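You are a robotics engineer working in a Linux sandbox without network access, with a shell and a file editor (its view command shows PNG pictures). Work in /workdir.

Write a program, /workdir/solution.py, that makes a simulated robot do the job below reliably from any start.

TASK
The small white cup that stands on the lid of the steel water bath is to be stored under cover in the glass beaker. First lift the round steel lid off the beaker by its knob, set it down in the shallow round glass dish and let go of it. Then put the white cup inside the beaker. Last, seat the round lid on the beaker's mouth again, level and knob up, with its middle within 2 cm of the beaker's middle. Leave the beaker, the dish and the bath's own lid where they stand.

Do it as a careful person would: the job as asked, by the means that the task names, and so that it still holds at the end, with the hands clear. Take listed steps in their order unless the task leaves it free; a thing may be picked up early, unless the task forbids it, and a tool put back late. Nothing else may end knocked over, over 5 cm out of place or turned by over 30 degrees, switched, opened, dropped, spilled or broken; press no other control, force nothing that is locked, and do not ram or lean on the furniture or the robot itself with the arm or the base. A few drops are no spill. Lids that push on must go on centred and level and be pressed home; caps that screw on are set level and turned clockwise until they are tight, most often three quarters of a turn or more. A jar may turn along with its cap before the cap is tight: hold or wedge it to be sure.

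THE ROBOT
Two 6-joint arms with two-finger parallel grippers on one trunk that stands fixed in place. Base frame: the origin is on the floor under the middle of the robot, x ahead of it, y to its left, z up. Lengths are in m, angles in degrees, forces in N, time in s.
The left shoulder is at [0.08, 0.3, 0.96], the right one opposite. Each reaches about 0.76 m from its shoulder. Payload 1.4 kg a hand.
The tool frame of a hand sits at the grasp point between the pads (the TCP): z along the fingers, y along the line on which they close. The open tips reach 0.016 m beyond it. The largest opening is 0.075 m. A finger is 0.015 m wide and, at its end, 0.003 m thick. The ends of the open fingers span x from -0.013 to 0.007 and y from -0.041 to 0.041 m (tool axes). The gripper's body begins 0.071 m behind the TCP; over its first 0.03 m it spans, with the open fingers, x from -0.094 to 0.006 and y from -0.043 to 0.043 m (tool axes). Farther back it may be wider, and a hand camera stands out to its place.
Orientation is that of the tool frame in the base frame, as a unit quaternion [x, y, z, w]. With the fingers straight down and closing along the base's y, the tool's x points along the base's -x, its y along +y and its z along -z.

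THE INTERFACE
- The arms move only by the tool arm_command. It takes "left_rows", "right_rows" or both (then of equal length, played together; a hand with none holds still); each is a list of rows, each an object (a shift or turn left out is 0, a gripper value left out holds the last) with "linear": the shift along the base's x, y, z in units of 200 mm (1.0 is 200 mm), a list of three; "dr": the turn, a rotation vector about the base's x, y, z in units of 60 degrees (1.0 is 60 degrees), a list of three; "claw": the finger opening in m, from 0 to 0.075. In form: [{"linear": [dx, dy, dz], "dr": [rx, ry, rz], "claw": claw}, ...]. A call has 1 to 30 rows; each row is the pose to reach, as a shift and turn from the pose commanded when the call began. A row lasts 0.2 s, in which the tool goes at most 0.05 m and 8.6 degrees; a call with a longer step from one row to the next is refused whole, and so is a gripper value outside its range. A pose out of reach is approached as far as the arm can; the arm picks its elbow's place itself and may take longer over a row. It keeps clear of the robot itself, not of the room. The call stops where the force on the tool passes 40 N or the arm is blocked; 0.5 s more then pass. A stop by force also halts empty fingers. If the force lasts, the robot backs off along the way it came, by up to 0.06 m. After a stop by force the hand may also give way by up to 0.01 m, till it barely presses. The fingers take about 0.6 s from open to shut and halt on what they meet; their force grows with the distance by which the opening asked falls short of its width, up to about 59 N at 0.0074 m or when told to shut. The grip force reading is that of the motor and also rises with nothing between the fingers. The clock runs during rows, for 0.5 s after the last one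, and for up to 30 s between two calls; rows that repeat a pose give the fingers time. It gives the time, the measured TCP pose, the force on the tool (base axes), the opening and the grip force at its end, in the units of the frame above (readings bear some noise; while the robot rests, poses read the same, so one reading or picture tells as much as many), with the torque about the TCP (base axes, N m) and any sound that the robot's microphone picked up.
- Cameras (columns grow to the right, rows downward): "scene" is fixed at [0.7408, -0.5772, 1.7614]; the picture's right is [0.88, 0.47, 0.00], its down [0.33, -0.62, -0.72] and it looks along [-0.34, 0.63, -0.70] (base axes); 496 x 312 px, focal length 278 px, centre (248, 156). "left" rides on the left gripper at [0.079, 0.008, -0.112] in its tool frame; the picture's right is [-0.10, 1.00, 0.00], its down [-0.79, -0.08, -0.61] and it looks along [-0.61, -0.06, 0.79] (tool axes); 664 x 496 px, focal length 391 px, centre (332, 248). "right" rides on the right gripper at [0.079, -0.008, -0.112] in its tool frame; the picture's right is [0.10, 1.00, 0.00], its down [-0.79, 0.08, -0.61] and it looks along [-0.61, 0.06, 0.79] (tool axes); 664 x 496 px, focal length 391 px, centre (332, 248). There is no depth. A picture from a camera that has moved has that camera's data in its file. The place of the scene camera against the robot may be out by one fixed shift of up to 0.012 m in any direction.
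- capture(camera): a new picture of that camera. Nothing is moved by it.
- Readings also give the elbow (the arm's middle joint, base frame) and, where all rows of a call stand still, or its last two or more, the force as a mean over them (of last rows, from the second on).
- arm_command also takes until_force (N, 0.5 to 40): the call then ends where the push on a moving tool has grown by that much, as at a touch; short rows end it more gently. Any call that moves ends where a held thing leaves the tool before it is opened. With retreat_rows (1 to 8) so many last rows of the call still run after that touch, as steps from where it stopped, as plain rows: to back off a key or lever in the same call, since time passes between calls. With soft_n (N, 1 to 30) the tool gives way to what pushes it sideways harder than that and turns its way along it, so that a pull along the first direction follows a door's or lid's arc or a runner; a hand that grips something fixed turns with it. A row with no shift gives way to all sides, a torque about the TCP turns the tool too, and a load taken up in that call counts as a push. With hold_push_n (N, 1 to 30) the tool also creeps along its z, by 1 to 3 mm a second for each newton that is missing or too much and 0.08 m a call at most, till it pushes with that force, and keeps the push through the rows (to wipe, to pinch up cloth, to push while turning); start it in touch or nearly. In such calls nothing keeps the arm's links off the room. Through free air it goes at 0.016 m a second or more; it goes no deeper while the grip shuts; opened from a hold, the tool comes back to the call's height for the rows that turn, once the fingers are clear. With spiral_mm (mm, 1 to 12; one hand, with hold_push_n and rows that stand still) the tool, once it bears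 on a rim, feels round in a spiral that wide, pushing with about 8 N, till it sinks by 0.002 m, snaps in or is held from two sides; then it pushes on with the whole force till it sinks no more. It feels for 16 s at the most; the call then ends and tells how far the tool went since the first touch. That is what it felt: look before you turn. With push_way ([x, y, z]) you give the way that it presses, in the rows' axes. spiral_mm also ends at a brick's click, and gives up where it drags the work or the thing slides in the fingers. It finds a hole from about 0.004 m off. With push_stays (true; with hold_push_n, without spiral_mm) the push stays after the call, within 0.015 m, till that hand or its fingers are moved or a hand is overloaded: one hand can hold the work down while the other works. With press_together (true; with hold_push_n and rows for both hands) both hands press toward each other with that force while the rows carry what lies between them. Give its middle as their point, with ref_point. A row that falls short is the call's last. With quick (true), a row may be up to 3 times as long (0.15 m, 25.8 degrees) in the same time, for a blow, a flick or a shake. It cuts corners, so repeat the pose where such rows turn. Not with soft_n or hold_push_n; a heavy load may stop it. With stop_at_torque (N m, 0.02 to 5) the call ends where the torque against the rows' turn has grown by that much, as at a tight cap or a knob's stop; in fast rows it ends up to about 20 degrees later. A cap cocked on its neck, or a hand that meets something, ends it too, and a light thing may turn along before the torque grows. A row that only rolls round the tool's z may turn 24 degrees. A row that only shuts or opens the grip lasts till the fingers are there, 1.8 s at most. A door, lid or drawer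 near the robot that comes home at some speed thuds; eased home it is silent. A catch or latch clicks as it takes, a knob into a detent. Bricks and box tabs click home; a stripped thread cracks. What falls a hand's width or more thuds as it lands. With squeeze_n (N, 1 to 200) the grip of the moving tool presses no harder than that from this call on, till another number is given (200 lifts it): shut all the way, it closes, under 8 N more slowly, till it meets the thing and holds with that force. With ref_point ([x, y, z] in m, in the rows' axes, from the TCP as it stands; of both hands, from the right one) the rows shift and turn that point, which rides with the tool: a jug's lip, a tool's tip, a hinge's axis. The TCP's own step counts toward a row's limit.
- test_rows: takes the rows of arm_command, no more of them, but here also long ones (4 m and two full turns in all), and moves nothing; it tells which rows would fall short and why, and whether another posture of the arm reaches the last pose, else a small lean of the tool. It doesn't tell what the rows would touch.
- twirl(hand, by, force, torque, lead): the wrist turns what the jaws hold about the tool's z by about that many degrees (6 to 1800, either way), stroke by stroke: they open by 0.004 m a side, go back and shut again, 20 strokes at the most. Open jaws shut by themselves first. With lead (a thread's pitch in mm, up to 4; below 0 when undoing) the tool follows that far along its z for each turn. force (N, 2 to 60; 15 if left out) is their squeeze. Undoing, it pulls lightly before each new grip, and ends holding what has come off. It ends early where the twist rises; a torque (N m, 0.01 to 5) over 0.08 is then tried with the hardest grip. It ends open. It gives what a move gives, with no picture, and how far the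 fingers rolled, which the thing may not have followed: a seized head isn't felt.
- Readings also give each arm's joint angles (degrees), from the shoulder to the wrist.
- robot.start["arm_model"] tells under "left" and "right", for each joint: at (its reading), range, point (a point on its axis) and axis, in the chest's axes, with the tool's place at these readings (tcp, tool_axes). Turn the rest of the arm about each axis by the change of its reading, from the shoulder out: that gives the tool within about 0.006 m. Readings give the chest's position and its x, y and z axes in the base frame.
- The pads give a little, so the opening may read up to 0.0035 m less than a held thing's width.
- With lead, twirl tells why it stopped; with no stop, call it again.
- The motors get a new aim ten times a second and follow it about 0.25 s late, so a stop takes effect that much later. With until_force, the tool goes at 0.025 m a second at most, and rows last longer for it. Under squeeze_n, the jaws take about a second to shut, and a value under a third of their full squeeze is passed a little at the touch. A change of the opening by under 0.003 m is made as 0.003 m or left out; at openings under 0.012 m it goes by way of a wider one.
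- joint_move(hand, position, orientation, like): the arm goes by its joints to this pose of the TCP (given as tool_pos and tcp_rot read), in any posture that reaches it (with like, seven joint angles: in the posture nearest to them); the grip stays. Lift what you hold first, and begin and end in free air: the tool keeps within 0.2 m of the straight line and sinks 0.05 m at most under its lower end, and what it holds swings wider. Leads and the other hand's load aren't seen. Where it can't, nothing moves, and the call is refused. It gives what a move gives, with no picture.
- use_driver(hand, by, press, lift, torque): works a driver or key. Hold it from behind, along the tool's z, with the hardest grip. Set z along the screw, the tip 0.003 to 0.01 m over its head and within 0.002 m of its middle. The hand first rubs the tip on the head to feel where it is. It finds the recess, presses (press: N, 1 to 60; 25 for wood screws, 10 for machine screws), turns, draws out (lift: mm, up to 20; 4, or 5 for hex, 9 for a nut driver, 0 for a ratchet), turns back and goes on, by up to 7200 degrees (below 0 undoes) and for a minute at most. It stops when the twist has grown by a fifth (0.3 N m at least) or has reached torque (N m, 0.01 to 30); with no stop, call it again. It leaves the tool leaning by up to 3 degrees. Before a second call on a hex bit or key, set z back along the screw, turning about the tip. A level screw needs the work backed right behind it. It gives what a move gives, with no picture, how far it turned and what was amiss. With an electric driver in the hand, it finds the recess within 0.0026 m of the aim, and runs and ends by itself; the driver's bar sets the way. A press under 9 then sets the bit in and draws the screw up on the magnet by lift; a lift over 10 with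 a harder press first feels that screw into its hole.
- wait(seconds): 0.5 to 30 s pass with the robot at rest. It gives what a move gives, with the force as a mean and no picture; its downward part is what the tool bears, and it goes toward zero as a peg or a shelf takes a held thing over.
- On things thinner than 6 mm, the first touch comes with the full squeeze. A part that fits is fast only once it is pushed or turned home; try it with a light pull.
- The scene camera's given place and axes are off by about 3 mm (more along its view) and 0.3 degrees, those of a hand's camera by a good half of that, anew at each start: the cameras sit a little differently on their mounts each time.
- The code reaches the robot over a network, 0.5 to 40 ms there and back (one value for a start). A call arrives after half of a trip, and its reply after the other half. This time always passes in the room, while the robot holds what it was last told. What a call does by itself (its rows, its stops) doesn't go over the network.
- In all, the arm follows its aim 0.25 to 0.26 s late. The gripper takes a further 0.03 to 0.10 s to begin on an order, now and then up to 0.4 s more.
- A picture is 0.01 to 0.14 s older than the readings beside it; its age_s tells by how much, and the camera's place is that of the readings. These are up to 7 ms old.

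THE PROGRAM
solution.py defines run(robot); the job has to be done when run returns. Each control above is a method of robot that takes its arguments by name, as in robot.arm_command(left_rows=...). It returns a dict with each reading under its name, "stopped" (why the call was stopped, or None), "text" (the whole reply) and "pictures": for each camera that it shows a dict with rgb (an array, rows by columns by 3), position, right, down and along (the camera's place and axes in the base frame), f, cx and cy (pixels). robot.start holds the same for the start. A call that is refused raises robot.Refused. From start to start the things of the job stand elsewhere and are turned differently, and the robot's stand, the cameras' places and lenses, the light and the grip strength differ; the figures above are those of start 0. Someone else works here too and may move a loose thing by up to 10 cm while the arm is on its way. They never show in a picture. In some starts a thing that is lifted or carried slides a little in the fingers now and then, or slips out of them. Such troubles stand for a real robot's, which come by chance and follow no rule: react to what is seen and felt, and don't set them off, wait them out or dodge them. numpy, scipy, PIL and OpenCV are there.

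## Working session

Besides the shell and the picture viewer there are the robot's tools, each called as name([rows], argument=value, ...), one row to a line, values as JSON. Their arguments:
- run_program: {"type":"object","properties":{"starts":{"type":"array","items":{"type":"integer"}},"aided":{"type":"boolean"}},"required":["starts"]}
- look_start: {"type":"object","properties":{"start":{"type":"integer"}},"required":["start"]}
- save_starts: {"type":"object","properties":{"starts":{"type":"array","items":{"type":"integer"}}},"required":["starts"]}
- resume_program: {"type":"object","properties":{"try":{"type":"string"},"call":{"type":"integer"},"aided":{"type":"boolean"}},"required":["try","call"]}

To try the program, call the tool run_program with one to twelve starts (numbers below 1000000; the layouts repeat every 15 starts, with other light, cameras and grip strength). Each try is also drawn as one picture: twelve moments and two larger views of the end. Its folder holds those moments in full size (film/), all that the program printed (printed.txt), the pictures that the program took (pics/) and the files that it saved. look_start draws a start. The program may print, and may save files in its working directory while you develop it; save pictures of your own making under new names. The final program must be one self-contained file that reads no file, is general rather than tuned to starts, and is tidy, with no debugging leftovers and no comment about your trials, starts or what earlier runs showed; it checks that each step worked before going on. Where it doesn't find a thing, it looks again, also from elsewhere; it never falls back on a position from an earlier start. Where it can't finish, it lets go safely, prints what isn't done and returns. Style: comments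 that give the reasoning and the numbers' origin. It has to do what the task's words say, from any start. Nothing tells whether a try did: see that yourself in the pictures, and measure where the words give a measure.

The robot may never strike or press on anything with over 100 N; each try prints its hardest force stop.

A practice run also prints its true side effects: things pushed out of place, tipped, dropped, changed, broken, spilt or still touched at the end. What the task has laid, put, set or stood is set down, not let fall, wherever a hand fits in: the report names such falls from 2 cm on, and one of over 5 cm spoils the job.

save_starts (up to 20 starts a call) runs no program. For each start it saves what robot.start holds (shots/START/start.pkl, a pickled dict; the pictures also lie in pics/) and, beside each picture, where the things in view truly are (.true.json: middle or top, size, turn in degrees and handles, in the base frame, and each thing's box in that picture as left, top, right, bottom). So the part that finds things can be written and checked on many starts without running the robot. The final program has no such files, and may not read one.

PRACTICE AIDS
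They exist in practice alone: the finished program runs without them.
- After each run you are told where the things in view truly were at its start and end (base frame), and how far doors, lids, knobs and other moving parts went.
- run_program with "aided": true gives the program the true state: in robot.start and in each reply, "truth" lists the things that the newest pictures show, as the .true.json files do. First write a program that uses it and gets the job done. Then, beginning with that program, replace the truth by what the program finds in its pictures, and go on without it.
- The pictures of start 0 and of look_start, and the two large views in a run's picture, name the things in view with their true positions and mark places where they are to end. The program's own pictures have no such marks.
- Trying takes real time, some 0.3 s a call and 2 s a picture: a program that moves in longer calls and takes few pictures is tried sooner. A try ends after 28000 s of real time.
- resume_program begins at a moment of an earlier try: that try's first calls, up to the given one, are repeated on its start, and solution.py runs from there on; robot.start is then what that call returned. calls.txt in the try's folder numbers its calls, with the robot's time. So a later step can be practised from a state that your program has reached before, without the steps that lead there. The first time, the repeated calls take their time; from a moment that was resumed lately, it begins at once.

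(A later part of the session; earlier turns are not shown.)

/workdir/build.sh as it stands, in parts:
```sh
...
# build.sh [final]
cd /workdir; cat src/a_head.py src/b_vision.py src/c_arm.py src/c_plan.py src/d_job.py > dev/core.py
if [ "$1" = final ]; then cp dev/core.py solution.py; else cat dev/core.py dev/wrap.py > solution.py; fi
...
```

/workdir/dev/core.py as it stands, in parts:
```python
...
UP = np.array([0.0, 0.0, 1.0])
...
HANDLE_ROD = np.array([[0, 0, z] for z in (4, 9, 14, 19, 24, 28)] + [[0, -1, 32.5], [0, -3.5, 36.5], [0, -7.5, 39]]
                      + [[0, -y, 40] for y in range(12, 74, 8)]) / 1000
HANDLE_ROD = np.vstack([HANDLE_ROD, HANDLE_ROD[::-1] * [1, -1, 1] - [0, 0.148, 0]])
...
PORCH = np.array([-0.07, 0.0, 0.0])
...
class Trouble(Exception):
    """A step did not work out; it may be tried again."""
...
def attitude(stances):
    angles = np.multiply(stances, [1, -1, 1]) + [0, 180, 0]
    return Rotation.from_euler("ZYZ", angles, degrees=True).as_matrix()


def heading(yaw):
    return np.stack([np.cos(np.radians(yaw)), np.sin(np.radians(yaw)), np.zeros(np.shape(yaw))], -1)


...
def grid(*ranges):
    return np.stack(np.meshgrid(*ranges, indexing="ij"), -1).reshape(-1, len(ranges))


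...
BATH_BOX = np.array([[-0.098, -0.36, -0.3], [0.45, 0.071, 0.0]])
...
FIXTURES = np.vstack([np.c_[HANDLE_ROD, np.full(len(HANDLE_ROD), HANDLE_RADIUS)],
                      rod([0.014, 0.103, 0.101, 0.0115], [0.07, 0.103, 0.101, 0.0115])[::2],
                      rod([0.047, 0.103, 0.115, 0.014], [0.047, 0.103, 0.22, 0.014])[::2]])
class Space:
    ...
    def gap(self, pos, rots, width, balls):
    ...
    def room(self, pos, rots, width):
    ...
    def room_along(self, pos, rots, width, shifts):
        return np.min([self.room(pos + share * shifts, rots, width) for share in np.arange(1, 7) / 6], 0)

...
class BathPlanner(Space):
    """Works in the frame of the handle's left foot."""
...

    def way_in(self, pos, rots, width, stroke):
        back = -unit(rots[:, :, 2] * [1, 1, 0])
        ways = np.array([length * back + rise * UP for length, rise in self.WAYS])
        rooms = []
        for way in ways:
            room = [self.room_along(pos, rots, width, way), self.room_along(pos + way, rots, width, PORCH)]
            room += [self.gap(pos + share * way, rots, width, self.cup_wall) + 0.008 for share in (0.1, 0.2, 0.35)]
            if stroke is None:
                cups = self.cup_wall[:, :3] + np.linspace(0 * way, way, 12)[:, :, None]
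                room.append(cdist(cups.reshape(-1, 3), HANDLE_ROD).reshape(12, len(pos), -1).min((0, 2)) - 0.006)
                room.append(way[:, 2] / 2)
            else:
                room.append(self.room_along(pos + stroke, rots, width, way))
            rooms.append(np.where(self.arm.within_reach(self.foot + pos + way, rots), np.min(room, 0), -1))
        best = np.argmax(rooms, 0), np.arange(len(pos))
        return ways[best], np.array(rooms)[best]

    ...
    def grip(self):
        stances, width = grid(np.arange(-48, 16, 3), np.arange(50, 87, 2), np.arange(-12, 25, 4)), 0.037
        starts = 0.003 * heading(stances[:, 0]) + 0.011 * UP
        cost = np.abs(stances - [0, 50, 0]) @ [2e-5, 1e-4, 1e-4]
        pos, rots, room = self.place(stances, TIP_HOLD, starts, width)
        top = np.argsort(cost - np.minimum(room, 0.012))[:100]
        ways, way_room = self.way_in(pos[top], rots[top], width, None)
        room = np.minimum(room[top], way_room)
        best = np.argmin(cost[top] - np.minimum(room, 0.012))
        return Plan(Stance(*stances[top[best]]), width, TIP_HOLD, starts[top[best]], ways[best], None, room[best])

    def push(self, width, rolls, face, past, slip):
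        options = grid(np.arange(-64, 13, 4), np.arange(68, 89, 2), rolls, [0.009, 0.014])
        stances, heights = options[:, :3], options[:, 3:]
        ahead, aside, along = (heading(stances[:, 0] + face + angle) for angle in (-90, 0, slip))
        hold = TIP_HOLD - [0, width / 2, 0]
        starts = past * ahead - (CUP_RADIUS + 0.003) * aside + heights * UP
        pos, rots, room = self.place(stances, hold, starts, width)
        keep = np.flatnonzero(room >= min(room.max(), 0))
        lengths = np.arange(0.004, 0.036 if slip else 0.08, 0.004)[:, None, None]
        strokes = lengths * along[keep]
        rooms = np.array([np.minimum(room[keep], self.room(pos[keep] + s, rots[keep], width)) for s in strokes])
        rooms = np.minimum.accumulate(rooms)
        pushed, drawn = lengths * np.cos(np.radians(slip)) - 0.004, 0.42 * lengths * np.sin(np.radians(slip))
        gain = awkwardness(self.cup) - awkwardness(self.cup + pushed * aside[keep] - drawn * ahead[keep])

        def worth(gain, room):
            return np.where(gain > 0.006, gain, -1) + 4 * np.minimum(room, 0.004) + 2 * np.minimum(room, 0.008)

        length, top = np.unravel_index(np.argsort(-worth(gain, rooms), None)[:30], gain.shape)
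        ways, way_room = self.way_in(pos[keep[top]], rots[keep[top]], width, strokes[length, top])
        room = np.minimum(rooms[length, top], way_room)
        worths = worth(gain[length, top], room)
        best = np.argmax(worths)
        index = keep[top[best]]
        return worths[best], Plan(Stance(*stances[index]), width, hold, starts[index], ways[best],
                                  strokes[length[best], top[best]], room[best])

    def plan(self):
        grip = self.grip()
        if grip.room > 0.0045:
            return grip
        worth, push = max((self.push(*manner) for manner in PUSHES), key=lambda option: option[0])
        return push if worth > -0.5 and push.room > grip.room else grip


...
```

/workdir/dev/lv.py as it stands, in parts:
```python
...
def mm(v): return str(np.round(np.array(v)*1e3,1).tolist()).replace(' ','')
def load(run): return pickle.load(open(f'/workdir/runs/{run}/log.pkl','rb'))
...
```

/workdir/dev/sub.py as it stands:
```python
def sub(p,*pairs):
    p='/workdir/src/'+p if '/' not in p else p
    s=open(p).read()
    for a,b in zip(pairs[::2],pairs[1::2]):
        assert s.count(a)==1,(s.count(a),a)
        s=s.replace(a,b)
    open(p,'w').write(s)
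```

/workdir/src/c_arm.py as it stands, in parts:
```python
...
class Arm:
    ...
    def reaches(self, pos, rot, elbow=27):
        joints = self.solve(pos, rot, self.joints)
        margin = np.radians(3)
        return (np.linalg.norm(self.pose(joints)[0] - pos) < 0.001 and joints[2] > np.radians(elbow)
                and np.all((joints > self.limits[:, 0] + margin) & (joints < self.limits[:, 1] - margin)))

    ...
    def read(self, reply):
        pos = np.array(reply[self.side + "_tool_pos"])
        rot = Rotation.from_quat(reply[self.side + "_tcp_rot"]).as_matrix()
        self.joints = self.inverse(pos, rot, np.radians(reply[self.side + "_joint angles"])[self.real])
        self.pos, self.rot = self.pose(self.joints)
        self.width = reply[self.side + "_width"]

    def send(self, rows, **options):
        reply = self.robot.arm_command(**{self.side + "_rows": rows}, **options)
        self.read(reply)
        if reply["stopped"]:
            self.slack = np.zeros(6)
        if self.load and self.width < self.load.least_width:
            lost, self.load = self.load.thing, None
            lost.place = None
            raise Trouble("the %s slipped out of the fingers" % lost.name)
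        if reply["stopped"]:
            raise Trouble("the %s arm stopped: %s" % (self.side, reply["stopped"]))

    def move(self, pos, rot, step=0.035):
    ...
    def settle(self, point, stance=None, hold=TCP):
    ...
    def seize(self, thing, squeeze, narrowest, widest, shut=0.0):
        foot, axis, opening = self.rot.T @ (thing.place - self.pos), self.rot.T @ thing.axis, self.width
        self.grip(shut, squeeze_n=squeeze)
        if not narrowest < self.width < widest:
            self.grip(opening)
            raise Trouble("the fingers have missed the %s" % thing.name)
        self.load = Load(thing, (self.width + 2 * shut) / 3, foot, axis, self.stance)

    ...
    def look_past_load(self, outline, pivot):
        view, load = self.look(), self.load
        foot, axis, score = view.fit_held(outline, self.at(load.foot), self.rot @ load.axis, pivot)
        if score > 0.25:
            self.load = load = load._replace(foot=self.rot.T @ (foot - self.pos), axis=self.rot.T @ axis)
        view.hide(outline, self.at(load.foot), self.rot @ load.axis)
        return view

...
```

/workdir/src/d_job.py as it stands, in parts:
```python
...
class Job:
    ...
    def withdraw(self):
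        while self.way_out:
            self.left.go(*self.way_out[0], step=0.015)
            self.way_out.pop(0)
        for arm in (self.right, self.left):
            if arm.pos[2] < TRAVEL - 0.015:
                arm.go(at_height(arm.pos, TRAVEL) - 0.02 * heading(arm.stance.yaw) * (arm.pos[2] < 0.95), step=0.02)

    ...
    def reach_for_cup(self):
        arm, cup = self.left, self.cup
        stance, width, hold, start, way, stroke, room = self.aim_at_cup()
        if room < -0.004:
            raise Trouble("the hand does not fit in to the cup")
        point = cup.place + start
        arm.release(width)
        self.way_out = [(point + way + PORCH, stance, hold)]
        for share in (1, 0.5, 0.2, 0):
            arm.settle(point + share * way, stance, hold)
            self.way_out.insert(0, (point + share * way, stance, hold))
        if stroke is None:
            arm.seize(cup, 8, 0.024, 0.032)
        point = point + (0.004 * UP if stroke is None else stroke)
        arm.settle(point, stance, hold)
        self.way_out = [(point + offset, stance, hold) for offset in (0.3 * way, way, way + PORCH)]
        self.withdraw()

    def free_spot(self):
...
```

run_program(starts=[19,35,27,57,58,59], aided=true)

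```text
start 19: the program ran to its end; ended at 164 s after 122 calls; force stops 0; side effects: none; picture: runs/018_start19/film.png
truly, at the start (base frame, m): plug middle [0.516, -0.089, 1.008], turned 9.0 degrees; petri dish middle [0.373, -0.208, 0.907], turned -36.0 degrees; small white cup middle [0.569, 0.385, 1.198], turned -90.0 degrees; lab beaker middle [0.514, -0.089, 0.947], turned 9.0 degrees; steel bath lid middle [0.565, 0.21, 1.207], turned -90.0 degrees; air pump middle [0.433, 0.554, 0.949], turned -15.0 degrees; rotameter valve middle [0.56, 0.453, 1.288], turned to 0.0 degrees (shut 0.0, open 270.0)
truly, at the end (base frame, m): plug middle [0.515, -0.09, 1.008], turned 8.0 degrees; small white cup middle [0.527, -0.093, 0.915], turned -71.0 degrees; lab beaker middle [0.514, -0.089, 0.947], turned 9.0 degrees; steel bath lid middle [0.565, 0.21, 1.207], turned -90.0 degrees; air pump knob middle [0.418, 0.553, 1.004], turned to 0.0 degrees (shut 0.0, open 270.0); rotameter valve middle [0.56, 0.453, 1.288], turned to 0.0 degrees (shut 0.0, open 270.0); air pump middle [0.433, 0.554, 0.949], turned -15.0 degrees
truly, parts that move: rotameter valve turns from 0 (shut) to 270 (open) degrees: 0 at the start, 0 to 0 on the way, 0 at the end; air pump knob turns from 0 (shut) to 270 (open) degrees: 0 at the start, 0 to 0 on the way, 0 at the end; warming bath switch turns from -10 (shut) to 10 (open) degrees: 10 at the start, 10 to 10 on the way, 10 at the end; warming bath temperature knob turns from 0 (shut) to 270 (open) degrees: 98 at the start, 98 to 98 on the way, 98 at the end; centre boss thumb screw turns from 0 (shut) to 180 (open) degrees: -0 at the start, -0 to -0 on the way, -0 at the end; lower boss wing screw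 turns from 0 (shut) to 180 (open) degrees: 0 at the start, 0 to 0 on the way, 0 at the end; lower boss thumb screw turns from 0 (shut) to 180 (open) degrees: -0 at the start, -0 to -0 on the way, -0 at the end; centre boss wing screw turns from 0 (shut) to 180 (open) degrees: 0 at the start, 0 to 0 on the way, 0 at the end
Done: the cup is under cover.

start 35: the program ran to its end; ended at 166 s after 126 calls; force stops 0; side effects: none; picture: runs/018_start35/film.png
truly, at the start (base frame, m): plug middle [0.527, -0.103, 1.008], turned 127.0 degrees; petri dish middle [0.392, -0.236, 0.907], turned 23.0 degrees; small white cup middle [0.569, 0.435, 1.198], turned -90.0 degrees; lab beaker middle [0.528, -0.104, 0.947], turned 127.0 degrees; steel bath lid middle [0.565, 0.26, 1.207], turned -90.0 degrees; air pump middle [0.433, 0.604, 0.949], turned -15.0 degrees; rotameter valve middle [0.56, 0.503, 1.288], turned to 0.0 degrees (shut 0.0, open 270.0)
truly, at the end (base frame, m): plug middle [0.525, -0.104, 1.008], turned 127.0 degrees; petri dish middle [0.392, -0.236, 0.907], turned 22.0 degrees; small white cup middle [0.538, -0.114, 0.915], turned -107.0 degrees; lab beaker middle [0.528, -0.105, 0.947], turned 127.0 degrees; steel bath lid middle [0.565, 0.26, 1.207], turned -90.0 degrees; rotameter valve middle [0.56, 0.503, 1.288], turned to 0.0 degrees (shut 0.0, open 270.0); air pump middle [0.433, 0.604, 0.949], turned -15.0 degrees
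truly, parts that move: rotameter valve turns from 0 (shut) to 270 (open) degrees: 0 at the start, 0 to 0 on the way, 0 at the end; warming bath switch turns from -10 (shut) to 10 (open) degrees: 10 at the start, 10 to 10 on the way, 10 at the end; lower boss wing screw turns from 0 (shut) to 180 (open) degrees: 0 at the start, 0 to 0 on the way, 0 at the end; lower boss thumb screw turns from 0 (shut) to 180 (open) degrees: -0 at the start, -0 to -0 on the way, -0 at the end; warming bath temperature knob turns from 0 (shut) to 270 (open) degrees: 98 at the start, 98 to 98 on the way, 98 at the end; centre boss thumb screw turns from 0 (shut) to 180 (open) degrees: -0 at the start, -0 to -0 on the way, -0 at the end; upper boss thumb screw turns from 0 (shut) to 180 (open) degrees: -0 at the start, -0 to -0 on the way, -0 at the end; centre boss wing screw turns from 0 (shut) to 180 (open) degrees: 0 at the start, 0 to 0 on the way, 0 at the end
Done: the cup is under cover.

start 27: the program ran to its end; ended at 174 s after 131 calls; force stops 0; side effects: none; picture: runs/018_start27/film.png
truly, at the start (base frame, m): plug middle [0.525, -0.3, 1.008], turned 124.0 degrees; petri dish middle [0.429, -0.439, 0.907], turned 119.0 degrees; small white cup middle [0.569, 0.285, 1.198], turned -90.0 degrees; lab beaker middle [0.526, -0.301, 0.947], turned 124.0 degrees; air pump knob middle [0.418, 0.453, 1.004], turned to 0.0 degrees (shut 0.0, open 270.0); air pump middle [0.433, 0.454, 0.949], turned -15.0 degrees; steel bath lid middle [0.565, 0.11, 1.207], turned -90.0 degrees; rotameter valve middle [0.56, 0.353, 1.288], turned to 0.0 degrees (shut 0.0, open 270.0); lower boss thumb screw middle [0.652, 0.438, 1.114], turned to -0.0 degrees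 (shut 0.0, open 180.0); centre boss thumb screw middle [0.652, 0.438, 1.226], turned to -0.0 degrees (shut 0.0, open 180.0)
truly, at the end (base frame, m): plug middle [0.523, -0.3, 1.008], turned 125.0 degrees; petri dish middle [0.429, -0.44, 0.907], turned 120.0 degrees; small white cup middle [0.538, -0.307, 0.915], turned -73.0 degrees; lab beaker middle [0.526, -0.302, 0.947], turned 124.0 degrees; air pump knob middle [0.418, 0.453, 1.004], turned to 0.0 degrees (shut 0.0, open 270.0); air pump middle [0.433, 0.454, 0.949], turned -15.0 degrees; rotameter valve middle [0.56, 0.353, 1.288], turned to 0.0 degrees (shut 0.0, open 270.0); steel bath lid middle [0.565, 0.11, 1.207], turned -90.0 degrees; lower boss thumb screw middle [0.652, 0.438, 1.114], turned to -0.0 degrees (shut 0.0, open 180.0); centre boss thumb screw middle [0.652, 0.438, 1.226], turned to -0.0 degrees (shut 0.0, open 180.0); lower boss wing screw middle [0.673, 0.435, 1.151], turned to 0.0 degrees (shut 0.0, open 180.0)
truly, parts that move: air pump knob turns from 0 (shut) to 270 (open) degrees: 0 at the start, 0 to 0 on the way, 0 at the end; rotameter valve turns from 0 (shut) to 270 (open) degrees: 0 at the start, 0 to 0 on the way, 0 at the end; lower boss thumb screw turns from 0 (shut) to 180 (open) degrees: -0 at the start, -0 to -0 on the way, -0 at the end; centre boss thumb screw turns from 0 (shut) to 180 (open) degrees: -0 at the start, -0 to -0 on the way, -0 at the end; upper boss thumb screw turns from 0 (shut) to 180 (open) degrees: -0 at the start, -0 to -0 on the way, -0 at the end; upper boss wing screw turns from 0 (shut) to 180 (open) degrees: 0 at the start, 0 to 0 on the way, 0 at the end; centre boss wing screw turns from 0 (shut) to 180 (open) degrees: 0 at the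 start, 0 to 0 on the way, 0 at the end; lower boss wing screw turns from 0 (shut) to 180 (open) degrees: 0 at the start, 0 to 0 on the way, 0 at the end
Trouble: the cup has been moved.
Done: the cup is under cover.

start 57: the program ran to its end; ended at 300 s after 214 calls; force stops 0; side effects: none; picture: runs/018_start57/film.png
truly, at the start (base frame, m): plug middle [0.525, -0.3, 1.008], turned 124.0 degrees; petri dish middle [0.429, -0.439, 0.907], turned 119.0 degrees; small white cup middle [0.569, 0.285, 1.198], turned -90.0 degrees; lab beaker middle [0.526, -0.301, 0.947], turned 124.0 degrees; air pump middle [0.433, 0.454, 0.949], turned -15.0 degrees; steel bath lid middle [0.565, 0.11, 1.207], turned -90.0 degrees; rotameter valve middle [0.56, 0.353, 1.288], turned to 0.0 degrees (shut 0.0, open 270.0); lower boss thumb screw middle [0.652, 0.438, 1.114], turned to -0.0 degrees (shut 0.0, open 180.0); centre boss thumb screw middle [0.652, 0.438, 1.226], turned to -0.0 degrees (shut 0.0, open 180.0)
truly, at the end (base frame, m): plug middle [0.524, -0.3, 1.008], turned 123.0 degrees; petri dish middle [0.429, -0.441, 0.907], turned 119.0 degrees; small white cup middle [0.379, -0.019, 0.911], turned -128.0 degrees; lab beaker middle [0.526, -0.301, 0.947], turned 124.0 degrees; air pump middle [0.433, 0.454, 0.949], turned -15.0 degrees; rotameter valve middle [0.56, 0.353, 1.288], turned to 0.4 degrees (shut 0.0, open 270.0); steel bath lid middle [0.565, 0.11, 1.207], turned -90.0 degrees; lower boss thumb screw middle [0.652, 0.438, 1.114], turned to -0.0 degrees (shut 0.0, open 180.0); centre boss thumb screw middle [0.652, 0.438, 1.226], turned to -0.0 degrees (shut 0.0, open 180.0)
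truly, parts that move: rotameter valve turns from 0 (shut) to 270 (open) degrees: 0 at the start, 0 to 0.4 on the way, 0.4 at the end; lower boss thumb screw turns from 0 (shut) to 180 (open) degrees: -0 at the start, -0 to -0 on the way, -0 at the end; centre boss thumb screw turns from 0 (shut) to 180 (open) degrees: -0 at the start, -0 to -0 on the way, -0 at the end; air pump knob turns from 0 (shut) to 270 (open) degrees: 0 at the start, 0 to 0 on the way, 0 at the end; upper boss thumb screw turns from 0 (shut) to 180 (open) degrees: -0 at the start, -0 to -0 on the way, -0 at the end; upper boss wing screw turns from 0 (shut) to 180 (open) degrees: 0 at the start, 0 to 0 on the way, 0 at the end; centre boss wing screw turns from 0 (shut) to 180 (open) degrees: 0 at the start, 0 to 0 on the way, 0 at the end; lower boss wing screw turns from 0 (shut) to 180 (open) degrees: 0 at the start, 0 to 0 on the way, 0 at the end
Trouble: the fingers have missed the cup.
Trouble: the fingers have missed the cup.
Trouble: the right arm stopped: stopped in row 4 (right hand): the held thing left the tool; the commanded pose is now the measured one.
Done: the cup is under cover.

start 58: the program ran to its end; ended at 164 s after 126 calls; force stops 0; side effects: none; picture: runs/018_start58/film.png
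truly, at the start (base frame, m): plug middle [0.461, -0.084, 1.008], turned 43.0 degrees; petri dish middle [0.493, -0.346, 0.907], turned 80.0 degrees; small white cup middle [0.569, 0.435, 1.198], turned -90.0 degrees; lab beaker middle [0.46, -0.085, 0.947], turned 43.0 degrees; steel bath lid middle [0.565, 0.26, 1.207], turned -90.0 degrees; air pump knob middle [0.418, 0.603, 1.004], turned to 0.0 degrees (shut 0.0, open 270.0); air pump middle [0.433, 0.604, 0.949], turned -15.0 degrees; rotameter valve middle [0.56, 0.503, 1.288], turned to 0.0 degrees (shut 0.0, open 270.0)
truly, at the end (base frame, m): plug middle [0.462, -0.084, 1.008], turned 44.0 degrees; petri dish middle [0.493, -0.346, 0.907], turned 80.0 degrees; small white cup middle [0.475, -0.085, 0.915], turned -81.0 degrees; lab beaker middle [0.462, -0.085, 0.947], turned 43.0 degrees; steel bath lid middle [0.565, 0.26, 1.207], turned -90.0 degrees; air pump knob middle [0.418, 0.603, 1.004], turned to 0.0 degrees (shut 0.0, open 270.0); rotameter valve middle [0.56, 0.503, 1.288], turned to 0.0 degrees (shut 0.0, open 270.0); air pump middle [0.433, 0.604, 0.949], turned -15.0 degrees
truly, parts that move: air pump knob turns from 0 (shut) to 270 (open) degrees: 0 at the start, 0 to 0 on the way, 0 at the end; rotameter valve turns from 0 (shut) to 270 (open) degrees: 0 at the start, 0 to 0 on the way, 0 at the end; warming bath switch turns from -10 (shut) to 10 (open) degrees: 10 at the start, 10 to 10 on the way, 10 at the end; lower boss wing screw turns from 0 (shut) to 180 (open) degrees: 0 at the start, 0 to 0 on the way, 0 at the end; warming bath temperature knob turns from 0 (shut) to 270 (open) degrees: 98 at the start, 98 to 98 on the way, 98 at the end; centre boss thumb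 screw turns from 0 (shut) to 180 (open) degrees: -0 at the start, -0 to -0 on the way, -0 at the end; upper boss thumb screw turns from 0 (shut) to 180 (open) degrees: -0 at the start, -0 to -0 on the way, -0 at the end; lower boss thumb screw turns from 0 (shut) to 180 (open) degrees: -0 at the start, -0 to -0 on the way, -0 at the end
Done: the cup is under cover.

start 59: the program ran to its end; ended at 164 s after 120 calls; force stops 0; side effects: none; picture: runs/018_start59/film.png
truly, at the start (base frame, m): plug middle [0.387, -0.158, 1.008], turned 116.0 degrees; petri dish middle [0.472, -0.335, 0.907], turned 102.0 degrees; small white cup middle [0.569, 0.385, 1.198], turned -90.0 degrees; lab beaker middle [0.388, -0.16, 0.947], turned 116.0 degrees; steel bath lid middle [0.565, 0.21, 1.207], turned -90.0 degrees; air pump knob middle [0.418, 0.553, 1.004], turned to 0.0 degrees (shut 0.0, open 270.0); air pump middle [0.433, 0.554, 0.949], turned -15.0 degrees; rotameter valve middle [0.56, 0.453, 1.288], turned to 0.0 degrees (shut 0.0, open 270.0)
truly, at the end (base frame, m): plug middle [0.386, -0.16, 1.008], turned 116.0 degrees; petri dish middle [0.472, -0.336, 0.907], turned 102.0 degrees; small white cup middle [0.392, -0.161, 0.915], turned -55.0 degrees; lab beaker middle [0.39, -0.16, 0.947], turned 116.0 degrees; steel bath lid middle [0.565, 0.21, 1.207], turned -90.0 degrees; air pump knob middle [0.418, 0.553, 1.004], turned to 0.0 degrees (shut 0.0, open 270.0); rotameter valve middle [0.56, 0.453, 1.288], turned to 0.0 degrees (shut 0.0, open 270.0); air pump middle [0.433, 0.554, 0.949], turned -15.0 degrees; lower boss thumb screw middle [0.652, 0.538, 1.114], turned to -0.0 degrees (shut 0.0, open 180.0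)
truly, parts that move: air pump knob turns from 0 (shut) to 270 (open) degrees: 0 at the start, 0 to 0 on the way, 0 at the end; rotameter valve turns from 0 (shut) to 270 (open) degrees: 0 at the start, 0 to 0 on the way, 0 at the end; lower boss thumb screw turns from 0 (shut) to 180 (open) degrees: -0 at the start, -0 to -0 on the way, -0 at the end; centre boss thumb screw turns from 0 (shut) to 180 (open) degrees: -0 at the start, -0 to -0 on the way, -0 at the end; warming bath switch turns from -10 (shut) to 10 (open) degrees: 10 at the start, 10 to 10 on the way, 10 at the end; upper boss thumb screw turns from 0 (shut) to 180 (open) degrees: -0 at the start, -0 to -0 on the way, -0 at the end; upper boss wing screw turns from 0 (shut) to 180 (open) degrees: 0 at the start, 0 to 0 on the way, 0 at the end; lower boss wing screw turns from 0 (shut) to 180 (open) degrees: 0 at the start, 0 to 0 on the way, 0 at the end
Done: the cup is under cover.
```

```bash
cd /workdir && python dev/lv.py 018_start57 52 275 -f | cut -c1-190
```

```text
53s #41 handle 0.20 chg [0.4,0.5,-1.4] err [-1.2,3.1,-0.6] true cup [0.0,0.0,0.0] 0
53s #41 search CUP_FRO 0.48 err [1.7,0.4,0.1]
56s #43 handle 0.29 chg [4.2,-0.7,-1.6] err [3.0,2.4,-2.2] true cup [0.0,0.0,0.0] 0
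56s #43 track CUP_FRO 0.38 err [1.4,1.8,-2.2] chg [-4.4,2.1,0.0]
56s #43 plan [-2,-1,0] [-24, 84, 0] 0.037 start [3,-1,11] way [-82,37,45] stroke None room 12
58s #44 left claw 0.037 -> 0.0371 0.1
72s #54 left claw 0.0 -> 0.0 0.1
73s #55 left claw 0.0371 -> 0.0371 0.0
73s #55 TROUBLE the fingers have missed the cup seize<reach_for_cup<stow_cup
82s #62 handle 0.19 chg [-1.7,-1.5,2.3] err [1.2,0.9,0.1] true cup [46.0,-24.0,0.0] 0
82s #62 search CUP_FRO 0.47 err [-0.0,-0.1,0.0]
88s #64 handle 0.26 chg [0.3,4.5,-2.3] err [1.6,5.4,-2.1] true cup [46.0,-24.0,0.0] 0
88s #64 track CUP_FRO 0.46 err [3.2,0.5,-2.1] chg [2.9,-3.9,0.0]
88s #64 plan [48,-29,0] [-44, 82, 20] 0.0 start [-10,-15,14] way [-65,63,0] stroke [11,12,0] room 0
94s #65 left claw 0.0 -> 0.0 0.1
114s #80 handle 0.23 chg [-1.4,-3.5,1.8] err [0.2,2.0,-0.3] true cup [60.0,-15.0,0.0] 0
114s #80 search CUP_FRO 0.44 err [1.8,0.4,-0.2]
120s #82 handle 0.26 chg [3.2,2.0,-1.5] err [3.4,3.9,-1.9] true cup [60.0,-15.0,0.0] 0
120s #82 track CUP_FRO 0.31 err [4.2,2.2,-1.9] chg [-0.8,-0.2,0.0]
120s #82 search CUP_FRO 0.31 err [4.1,2.2,-1.0]
120s #82 plan [61,-17,0] [-40, 78, 45] 0.0 start [-5,-20,14] way [-69,58,0] stroke [6,23,0] room 3
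124s #83 left claw 0.0 -> 0.0 0.0
149s #102 handle 0.20 chg [-3.3,-2.0,1.5] err [0.1,2.0,-0.4] true cup [77.0,0.0,0.0] 0
149s #102 search CUP_FRO 0.31 err [5.8,0.5,-0.5]
152s #104 handle 0.29 chg [2.0,2.5,-0.1] err [2.1,4.4,-0.5] true cup [77.0,0.0,0.0] 0
152s #104 track CUP_FRO 0.26 err [-5.5,4.0,-0.5] chg [-13.3,1.0,0.0]
152s #104 search CUP_FRO 0.26 err [-4.9,3.9,0.8]
152s #104 plan [69,0,0] [-15, 70, 24] 0.037 start [3,-1,11] way [-87,23,20] stroke None room 5
155s #105 left claw 0.037 -> 0.0371 0.1
171s #118 left claw 0.0 -> 0.0 15.4
173s #119 left claw 0.0371 -> 0.0371 0.1
173s #119 TROUBLE the fingers have missed the cup seize<reach_for_cup<stow_cup
181s #126 handle 0.21 chg [-2.5,-1.2,-0.8] err [-0.4,3.3,-1.3] true cup [88.0,-6.0,0.0] 0
181s #126 search CUP_FRO 0.37 err [-2.0,0.5,0.3]
187s #128 handle 0.29 chg [2.5,1.3,0.6] err [2.1,4.5,-0.7] true cup [88.0,-6.0,0.0] 0
187s #128 track CUP_FRO 0.25 err [-0.6,3.2,-0.7] chg [-1.0,1.4,0.0]
187s #128 search CUP_FRO 0.25 err [1.6,2.6,0.1]
187s #128 plan [85,-7,0] [-15, 72, 20] 0.037 start [3,-1,11] way [-87,23,20] stroke None room 5
189s #129 left claw 0.037 -> 0.0371 0.0
204s #142 left claw 0.0 -> 0.0296 11.4
222s #154 left claw 0.05 -> 0.0503 0.0
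224s #155 choose right [10, 19, 0] pinch_stance
225s #156 right claw 0.019 -> 0.0199 0.0
238s #164 track CUP_FRO 0.60 err [1.2,-0.6,-2.0] chg [7.2,-1.6,-2.0]
242s #168 track CUP_FRO 0.55 err [-1.1,0.2,-0.2] chg [-2.2,0.8,1.7]
245s #171 track CUP_FRO 0.59 err [-1.6,1.4,-0.9] chg [-0.5,1.2,-0.7]
250s #174 right claw 0.003 -> 0.0051 10.8
252s #175 STOP stopped in row 4 (right hand): the held thing left the tool; the commanded pose is now the measured one
252s #175 TROUBLE the right arm stopped: stopped in row 4 (right hand): the held thing left the tool; the commanded pose is now the measured one send<move<go
258s #179 fit_held CUP_FRO 0.02 err [140.5,-278.3,110.8] tilt [5.9 1.9] slid [-1.8,1.4,-0.4]
258s #179 track BEAKER 0.70 err [-2.8,0.1,0.8] chg [-0.4,-2.5,-0.5]
270s #189 right claw 0.012 -> 0.0121 0.0
273s #192 track BEAKER 0.68 err [-2.8,1.1,0.8] chg [0.1,1.0,-0.0]
273s #192 search CUP_FRO 0.04 err [132.4,-298.3,4.1]
273s #192 fit_held CUP_FRO -0.05 err [144.4,-292.6,105.2] tilt [4.6 1.3] slid [-4.7,0.4,5.4]
275s #193 choose right [-10, 32, 0] take_lid
```

```bash
cd /workdir && python dev/lv.py 018_start57 88 255 -m -q | cut -c1-190 | awk '/ l to|r to|TROUBLE|plan/' | sed -n '1,200p' | awk '{print $1,$2,$5,$7,$8,$9,$10}' | column -c 200; python - <<'E'
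import sys; sys.argv=sys.argv[:1]
exec(open('/workdir/dev/lv.py').read().split("if __name__")[0])
L=load('018_start57')
for e in L:
    if e[0]=='call' and 173<e[1]<180 and e[2]!='capture': print(e[1],e[4]['right_width'],e[4]['right_gripper_force'])
E
```

```text
174 0.0051 10.8
175 0.0043 0.1
176 0.0043 0.1
177 0.0043 0.1
178 0.0043 0.1bash: column: command not found
```

View /workdir/dev/b.png

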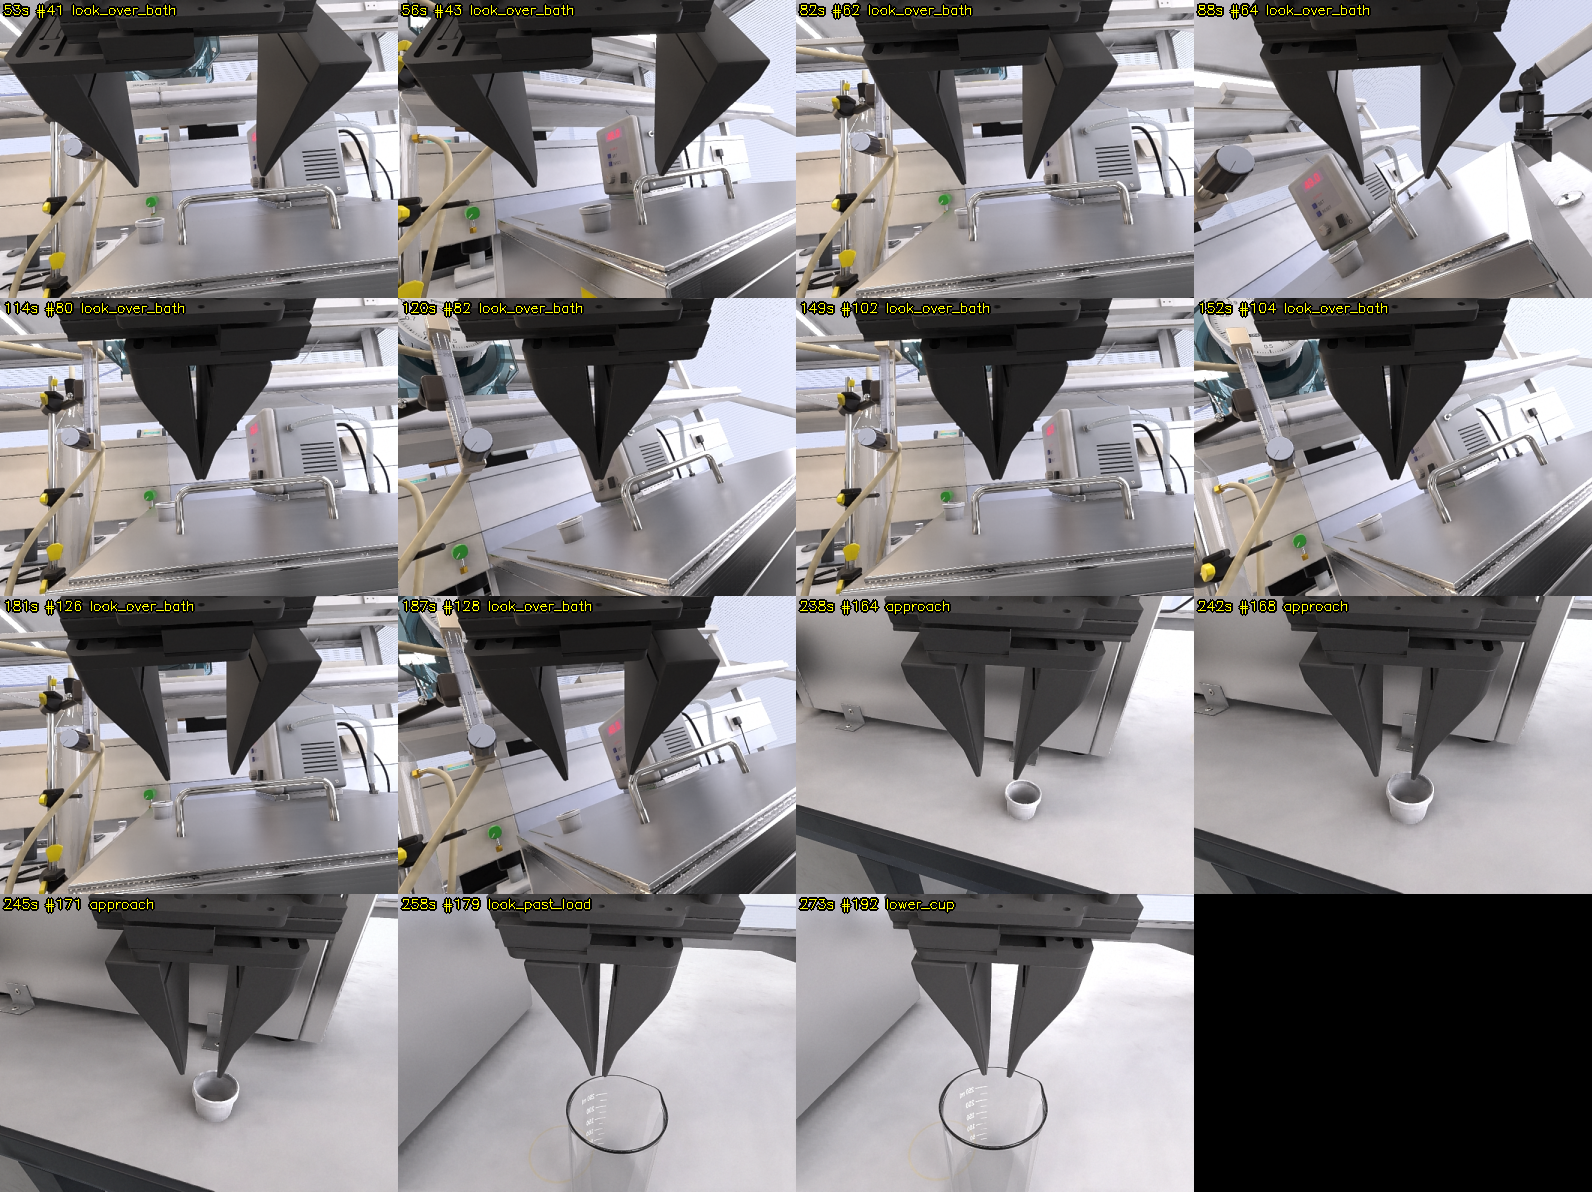

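```bash
cd /workdir && cat > dev/clear.py <<'E'
"""clear.py run: model clearance of the left hand's logged moves to valve / handle / bath (only the tight ones)"""
import sys; A=sys.argv[1:]; sys.argv=sys.argv[:1]
exec(open('/workdir/dev/lv.py').read().split("if __name__")[0])
from scipy.spatial.transform import Slerp
L=load(A[0]); lim=float(A[1]) if len(A)>1 else 6
class R: start=L[0][1]
arm=Arm(R,'left'); prev=None; foot=None; clock=0; nh=len(HANDLE_ROD)
for e in L:
    if e[0]=='call': clock=e[4].get('clock',clock); n=e[1]
    if e[0]=='fit_handle' and e[4][1]>.1: foot=e[4][0]
    if e[0]=='move' and e[1]=='left':
        if prev is not None and foot is not None:
            t=np.linspace(0,1,12); pos=prev[4]+t[:,None]*(e[4]-prev[4])-foot
            rots=Slerp([0,1],Rotation.from_matrix([prev[5],e[5]]))(t).as_matrix()
            S=Space(arm,[BATH_BOX],FIXTURES)
            v=S.gap(pos,rots,e[7],FIXTURES[nh:]); h=S.gap(pos,rots,e[7],FIXTURES[:nh]); b=Space(arm,[BATH_BOX],np.array([[9,9,9,0.]])).room(pos,rots,e[7])
            if min(v.min(),h.min(),b.min())<lim/1e3:
                c=[x for x in L if x[0]=='call' and x[1]==n][0][4]
                print(f'{clock:.0f}s #{n} valve {v.min()*1e3:.0f}@{v.argmin()} handle {h.min()*1e3:.0f}@{h.argmin()} bath {b.min()*1e3:.0f}@{b.argmin()} err',mm(e[4]-e[2]),'F',c['left_wrist_force'],e[8].split('<')[1])
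        prev=e
E
python dev/clear.py 018_start57 7
```

```text
108s #76 valve 0@6 handle 17@0 bath 16@0 err [-1.4,-0.6,2.0] F [7.3, 1.3, 4.9] withdraw
109s #77 valve 1@0 handle 30@0 bath 15@11 err [2.3,-0.2,-0.3] F [4.6, 1.6, 2.8] withdraw
130s #87 valve 25@11 handle 12@11 bath 5@11 err [-2.5,0.0,-4.0] F [-4.7, 0.2, -3.2] settle
131s #88 valve 20@11 handle 11@1 bath 5@0 err [1.2,0.2,0.2] F [-4.2, -0.8, -2.7] settle
132s #89 valve 18@8 handle 9@11 bath 7@2 err [1.8,-2.4,2.4] F [-7.9, -0.6, -6.3] settle
135s #91 valve 18@0 handle 4@11 bath 6@11 err [-2.7,2.8,-1.3] F [-5.2, -0.8, -2.7] settle
136s #92 valve 24@0 handle 4@11 bath 6@0 err [1.8,-1.2,2.7] F [-0.7, 0.8, 0.9] settle
137s #93 valve 25@0 handle 2@11 bath 5@11 err [-0.5,0.3,-1.9] F [4.6, 1.0, 1.9] settle
138s #94 valve 26@11 handle 2@0 bath 5@0 err [0.2,1.0,-0.3] F [2.6, 0.5, 1.9] settle
139s #95 valve 12@11 handle 3@0 bath 3@11 err [-0.0,-1.3,-2.7] F [-5.3, -1.2, -3.7] settle
140s #96 valve 9@11 handle 18@0 bath 3@0 err [0.2,-0.9,1.4] F [-5.3, -1.2, -2.5] settle
142s #98 valve 3@6 handle 21@0 bath 7@0 err [-0.4,-0.5,1.1] F [4.6, 0.8, 3.6] withdraw
144s #99 valve 5@0 handle 27@0 bath 14@0 err [0.7,2.2,0.3] F [3.8, 0.5, 1.9] withdraw
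162s #111 valve 6@11 handle 16@0 bath 10@0 err [0.6,-0.3,0.9] F [-5.5, -0.4, -4.5] settle
164s #112 valve 3@10 handle 9@11 bath 11@11 err [-0.1,1.4,1.8] F [-5.5, 0.7, -4.2] settle
164s #113 valve 4@0 handle 7@11 bath 11@0 err [-0.3,-0.6,2.0] F [-1.3, 0.9, -1.7] settle
165s #114 valve 4@10 handle 7@0 bath 10@11 err [0.2,1.1,0.7] F [5.2, 1.5, 3.7] settle
167s #115 valve 5@0 handle 5@11 bath 4@11 err [-0.2,-1.0,-1.3] F [-5.3, 1.3, -3.4] settle
168s #116 valve 12@11 handle 5@0 bath 4@11 err [0.5,0.9,-1.3] F [-5.2, 0.0, -5.1] settle
168s #117 valve 12@0 handle 6@11 bath 4@0 err [-0.0,-0.4,-0.3] F [5.0, 0.5, 2.4] settle
174s #120 valve 12@11 handle 5@11 bath 5@11 err [-1.5,-1.1,-0.9] F [-1.8, -0.2, 0.4] withdraw
175s #121 valve 8@11 handle 4@11 bath 5@0 err [1.7,-3.5,-0.8] F [9.7, 0.9, 8.5] withdraw
176s #122 valve 5@11 handle 4@0 bath 9@0 err [-0.7,1.8,0.5] F [5.8, -0.1, 4.5] withdraw
178s #123 valve 5@0 handle 20@0 bath 16@0 err [-2.9,0.7,-0.7] F [1.2, -0.8, -0.2] withdraw
196s #134 valve 6@11 handle 10@11 bath 13@11 err [-0.5,0.5,-3.5] F [-5.4, 0.2, -3.8] settle
197s #135 valve 4@11 handle 10@0 bath 13@0 err [2.2,0.3,1.7] F [-4.7, 0.8, -2.9] settle
198s #136 valve 4@0 handle 11@11 bath 18@11 err [-0.9,-0.7,1.8] F [9.8, 0.1, 6.8] settle
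198s #137 valve 6@11 handle 11@0 bath 16@11 err [-1.6,0.4,-0.8] F [-0.9, 0.5, -0.7] settle
200s #138 valve 6@5 handle 4@6 bath 10@11 err [0.3,-1.0,-0.3] F [-6.9, 0.4, -4.6] settle
201s #139 valve 9@0 handle 5@6 bath 5@11 err [-0.4,-0.7,-1.7] F [6.3, 1.5, 5.4] settle
202s #140 valve 14@11 handle 8@0 bath 5@0 err [-0.5,-0.5,1.6] F [-4.8, -0.3, -4.3] settle
```

```bash
cd /workdir && cat dev/sim.py; cat dev/gmap.py | head -30
```

```text
import pickle,sys,time
exec(open('/workdir/dev/core.py').read())
class R0: start=pickle.load(open('/workdir/shots/0/start.pkl','rb'))
l=Arm(R0,'left'); U=(75,90); C_=(0,10,20,30,45); PUSHES=[(.075,(90,),0,-.0065,0),(.075,U,90,.002,0),(0,C_,90,.003,0)]+eval(sys.argv[2])
first=np.array([[.619,.335,1.187],[.569,.385,1.187],[.619,.235,1.187],[.569,.435,1.187]][int(sys.argv[1])]); foot=first+[-.024,-.035,0]
C=eval(sys.argv[3]) if len(sys.argv)>3 else [(0,0),(-57,-16),(-70,-38),(-8,-59),(-5,-78),(10,-59),(21,-76),(30,-52),(45,-66),(46,-38),(52,-60)]
for d in C:
    c=first+np.r_[d,0]/1e3; o=''; t=time.time()
    for k in range(6):
        P=Planner(l,foot,c); p=P.plan(); rot=attitude(p.stance)
        o+=' (%d,%d) %d,%d,%d%s r%.0f %s'%(*((c-first)[:2]*1e3).round(),*p.stance,'o' if p.width>.05 else '',p.room*1e3,'' if l.reaches(c+p.start-rot@p.hold,rot) else ' UNREACH')
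        if p.stroke is None: o+='GRIP w%d'%(p.way[2]*1e3); break
        o+='%d>'%(np.degrees(np.arctan2(p.stroke[1],p.stroke[0]))-p.stance.yaw-89.5); c=foot+P.ends[tuple(p.stroke)]
    print(o,'%.0fs'%(time.time()-t),flush=True)
import pickle,sys,time
exec(open('/workdir/dev/core.py').read())
class R0: start=pickle.load(open('/workdir/shots/0/start.pkl','rb'))
l=Arm(R0,'left')
first=np.array([[.619,.335,1.187],[.569,.385,1.187],[.619,.235,1.187],[.569,.435,1.187]][int(sys.argv[1])]); foot=first+[-.024,-.035,0]
DX=(-10,0,10,20,30,40,50,60); print('   ',' '.join('%-22d'%d for d in DX))
for dy in eval(sys.argv[2]):
    o=''
    for dx in DX:
        c=first+np.r_[dx,dy,0]/1e3; P=Planner(l,foot,c); p=P.grip(); rot=attitude(p.stance)[None]; pos=(P.cup+p.start-rot[0]@p.hold)[None]
        h=P.gap(pos,rot,p.width,FIXTURES[:len(HANDLE_ROD)])[0]; r=P.gap(pos,rot,p.width,FIXTURES[len(HANDLE_ROD):])[0]; a=P.room(pos,rot,p.width)[0]
        o+=' %-22s'%('%.0f %d,%d,%d h%.0fr%.0fa%.0f'%(p.room*1e3,*p.stance,h*1e3,r*1e3,a*1e3))
    print('%3d'%dy+o,flush=True)
```

```bash
cd /workdir && python - <<'E'
exec(open('dev/sub.py').read())
sub('c_plan.py','0.101, 0.0115], [0.07, 0.103, 0.101, 0.0115]','0.101, 0.014], [0.07, 0.103, 0.101, 0.014]',
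'''    def way_in(self, pos, rots, width, stroke):''','''    def way_in(self, pos, rots, width, fetching):''',
'''            if stroke is None:
                cups''','''            if fetching:
                cups''',
'''            else:
                room.append(self.room_along(pos + stroke, rots, width, way))
''','',
'''        stances, width = grid(np.arange(-48, 16, 3), np.arange(50, 87, 2), np.arange(-12, 25, 4)), 0.037
        starts = 0.003 * heading(stances[:, 0]) + 0.011 * UP
        cost = np.abs(stances - [0, 50, 0]) @ [2e-5, 1e-4, 1e-4]
''','''        options = grid(np.arange(-48, 16, 3), np.arange(50, 87, 2), np.arange(-12, 25, 4), [0.003, 0.007])
        stances, width = options[:, :3], 0.037
        starts = options[:, 3:] * heading(stances[:, 0]) + 0.011 * UP
        cost = np.abs(options - [0, 50, 0, 0.007]) @ [2e-5, 1e-4, 1e-4, 0.4]
''',
'width, None)\n        room = np.minimum(room[top]','width, True)\n        room = np.minimum(room[top]',
'width, strokes[length, top])','width, False)')
sub('d_job.py','''            self.way_out.insert(0, (point + share * way, stance, hold))
        if stroke is None:
            arm.seize(cup, 8, 0.024, 0.032)
        point = point + (0.004 * UP if stroke is None else stroke)
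        arm.settle(point, stance, hold)
        self.way_out = [(point + offset, stance, hold) for offset in (0.3 * way, way, way + PORCH)]
        self.withdraw()
''','''            self.way_out.insert(0, (point + share * way + 0.003 * UP * (stroke is None), stance, hold))
        if stroke is None:
            arm.seize(cup, 8, 0.024, 0.032)
        else:
            arm.settle(point + stroke, stance, hold)
        self.withdraw()
''')
sub('c_arm.py','''        if reply["stopped"]:
            self.slack = np.zeros(6)
        if self.load and self.width < self.load.least_width:
            lost, self.load = self.load.thing, None
            lost.place = None
            raise Trouble("the %s slipped out of the fingers" % lost.name)
        if reply["stopped"]:
            raise Trouble("the %s arm stopped: %s" % (self.side, reply["stopped"]))
''','''        stopped = reply["stopped"] or ""
        if stopped:
            self.slack = np.zeros(6)
        if self.load and (self.width < self.load.least_width or "left the tool" in stopped):
            self.report_loss()
        if stopped:
            raise Trouble("the %s arm %s" % (self.side, stopped))

    def report_loss(self):
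        lost, self.load = self.load.thing, None
        lost.place = None
        raise Trouble("the %s has slipped out of the fingers" % lost.name)
''',
'''        if score > 0.25:
            self.load = load''','''        if score < 0.12:
            self.report_loss()
        if score > 0.25:
            self.load = load''')
E
./build.sh
cat > dev/sim.py <<'E'
import pickle,sys,time
exec(open('/workdir/dev/core.py').read())
class R0: start=pickle.load(open('/workdir/shots/0/start.pkl','rb'))
l=Arm(R0,'left')
first=np.array([[.619,.335,1.187],[.569,.385,1.187],[.619,.235,1.187],[.569,.435,1.187]][int(sys.argv[1])]); foot=first+[-.024,-.035,0]
C=eval(sys.argv[2]) if len(sys.argv)>2 else [(0,0),(-57,-16),(-70,-38),(-8,-59),(-5,-78),(10,-59),(21,-76),(30,-52),(45,-66),(46,-24),(52,-60),(60,0)]
for d in C:
    c=first+np.r_[d,0]/1e3; o=''; t=time.time()
    for k in range(6):
        P=BathPlanner(l,foot,c); p=P.plan(); rot=attitude(p.stance)
        o+=' (%d,%d) %d,%d,%d%s r%.0f %s'%(*((c-first)[:2]*1e3).round(),*p.stance,'o' if p.width>.05 else '',p.room*1e3,'' if l.reaches(c+p.start-rot@p.hold,rot) else ' UNREACH')
        if p.stroke is None: o+='GRIP d%d'%(np.linalg.norm(p.start[:2])*1e3+.5); break
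        a=np.degrees(np.arctan2(p.stroke[1],p.stroke[0]))-p.stance.yaw; face=0 if a<45 else 90
        o+='%d>'%(a-89.5); side=heading(p.stance.yaw+face); ah=heading(p.stance.yaw+face-90); c=c+side*(p.stroke@side-.004)+.2*ah*(p.stroke@ah)
    print(o,'%.0fs'%(time.time()-t),flush=True)
E
python dev/sim.py 0 > /tmp/s0 & python dev/sim.py 3 > /tmp/s3; wait; cat /tmp/s0; echo; cat /tmp/s3
```

```text
 (0,0) -24,86,4 r11 GRIP d7 1s
 (-57,-16) -12,60,0 r12 GRIP d7 1s
 (-70,-38) 0,58,0 r12 GRIP d7 1s
 (-8,-59) 8,76,90o r8 -89> (32,-53) 0,78,90o r5 0> (32,-33) -56,84,30 r3 0> (45,-24) -44,78,30 r8 0> (53,-16) -36,80,30 r6 25> (58,-7) -21,80,16 r2 GRIP d7 19s
 (-5,-78) 12,76,90o r7 -89> (26,-71) 0,78,90o r5 0> (26,-31) -52,88,20 r3 0> (36,-24) -44,86,20 r6 25> (42,-15) -36,76,30 r8 0> (49,-6) -24,78,20 r3 GRIP d7 16s
 (10,-59) 8,72,90o r8 -89> (30,-56) 0,74,90o r5 0> (30,-32) -52,82,20 r4 0> (39,-25) -44,78,30 r6 0> (50,-13) -32,84,20 r7 25> (55,-4) -21,76,20 r3 GRIP d7 16s
 (21,-76) -8,72,90o r6 0> (26,-40) 0,72,90o r6 0> (26,-32) -52,82,20 r3 0> (35,-25) -40,80,20 r5 0> (46,-13) -36,80,30 r8 25> (51,-3) -24,78,24 r4 GRIP d7 18s
 (30,-52) 0,74,90o r5 0> (30,-32) -52,82,20 r4 0> (39,-25) -44,80,30 r6 0> (51,-13) -32,76,30 r6 25> (57,0) -18,76,20 r3 GRIP d7 13s
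 (45,-66) -12,78,90o r5 12> (47,-51) -8,80,90o r1 0> (49,-39) -52,86,20 r5 25> (57,-31) -48,82,30 r6 25> (66,-20) -44,80,45 r3 25> (79,-3) -18,82,24 r4 GRIP d7 14s
 (46,-24) -44,82,30 r8 0> (54,-15) -36,82,30 r6 25> (61,-3) -21,78,24 r4 GRIP d7 7s
 (52,-60) -12,82,90o r-0 0> (54,-52) -56,86,20 r2 0> (67,-43) -52,86,30 r-3 25> (85,-26) -27,82,24 r1 GRIP d7 8s
 (60,0) -18,76,24 r4 GRIP d7 2s

 (0,0) -24,86,4 r11 GRIP d7 1s
 (-57,-16) -9,60,0 r11 GRIP d7 1s
 (-70,-38) 0,54,0 r12 GRIP d7 1s
 (-8,-59) 8,76,90o r8 -89> (32,-53) 0,78,90o r5 0> (32,-33) -44,82,10 r2 0> (40,-25) -40,78,20 r6 0> (48,-16) -36,76,30 r7 25> (53,-6) -24,74,24 r3 GRIP d7 18s
 (-5,-78) 12,76,90o r7 -89> (26,-71) 0,72,90o r5 0> (26,-31) -48,88,10 r2 25> (31,-26) -44,86,20 r5 0> (42,-14) -32,80,20 r8 0> (48,-4) -24,76,24 r4 GRIP d7 17s
 (10,-59) 8,72,90o r8 -89> (30,-56) 0,74,90o r5 0> (30,-32) -44,84,10 r2 0> (38,-24) -40,86,20 r5 0> (48,-11) -27,76,20 r3 GRIP d7 14s
 (21,-76) -8,72,90o r6 0> (26,-40) 0,72,90o r6 0> (26,-32) 4,78,90o r2 0> (25,-24) -44,86,20 r4 0> (39,-10) -30,82,20 r5 GRIP d7 12s
 (30,-52) 0,74,90o r5 0> (30,-32) -44,88,10 r2 0> (38,-23) -40,82,20 r7 0> (46,-14) -36,78,30 r7 25> (51,-5) -24,76,24 r4 GRIP d7 12s
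 (45,-66) -12,78,90o r5 12> (47,-51) -8,80,90o r1 0> (49,-39) -48,86,20 r4 0> (64,-25) -40,84,30 r3 0> (79,-7) -18,78,24 r4 GRIP d7 12s
 (46,-24) -40,76,30 r6 0> (59,-9) -21,76,16 r2 GRIP d7 5s
 (52,-60) -12,82,90o r-0 0> (54,-52) -12,82,90o r-3 0> (56,-40) -48,86,20 r4 0> (68,-30) -44,84,30 r2 0> (82,-15) -21,76,24 r3 GRIP d7 12s
 (60,0) -15,74,20 r3 GRIP d7 3s
```

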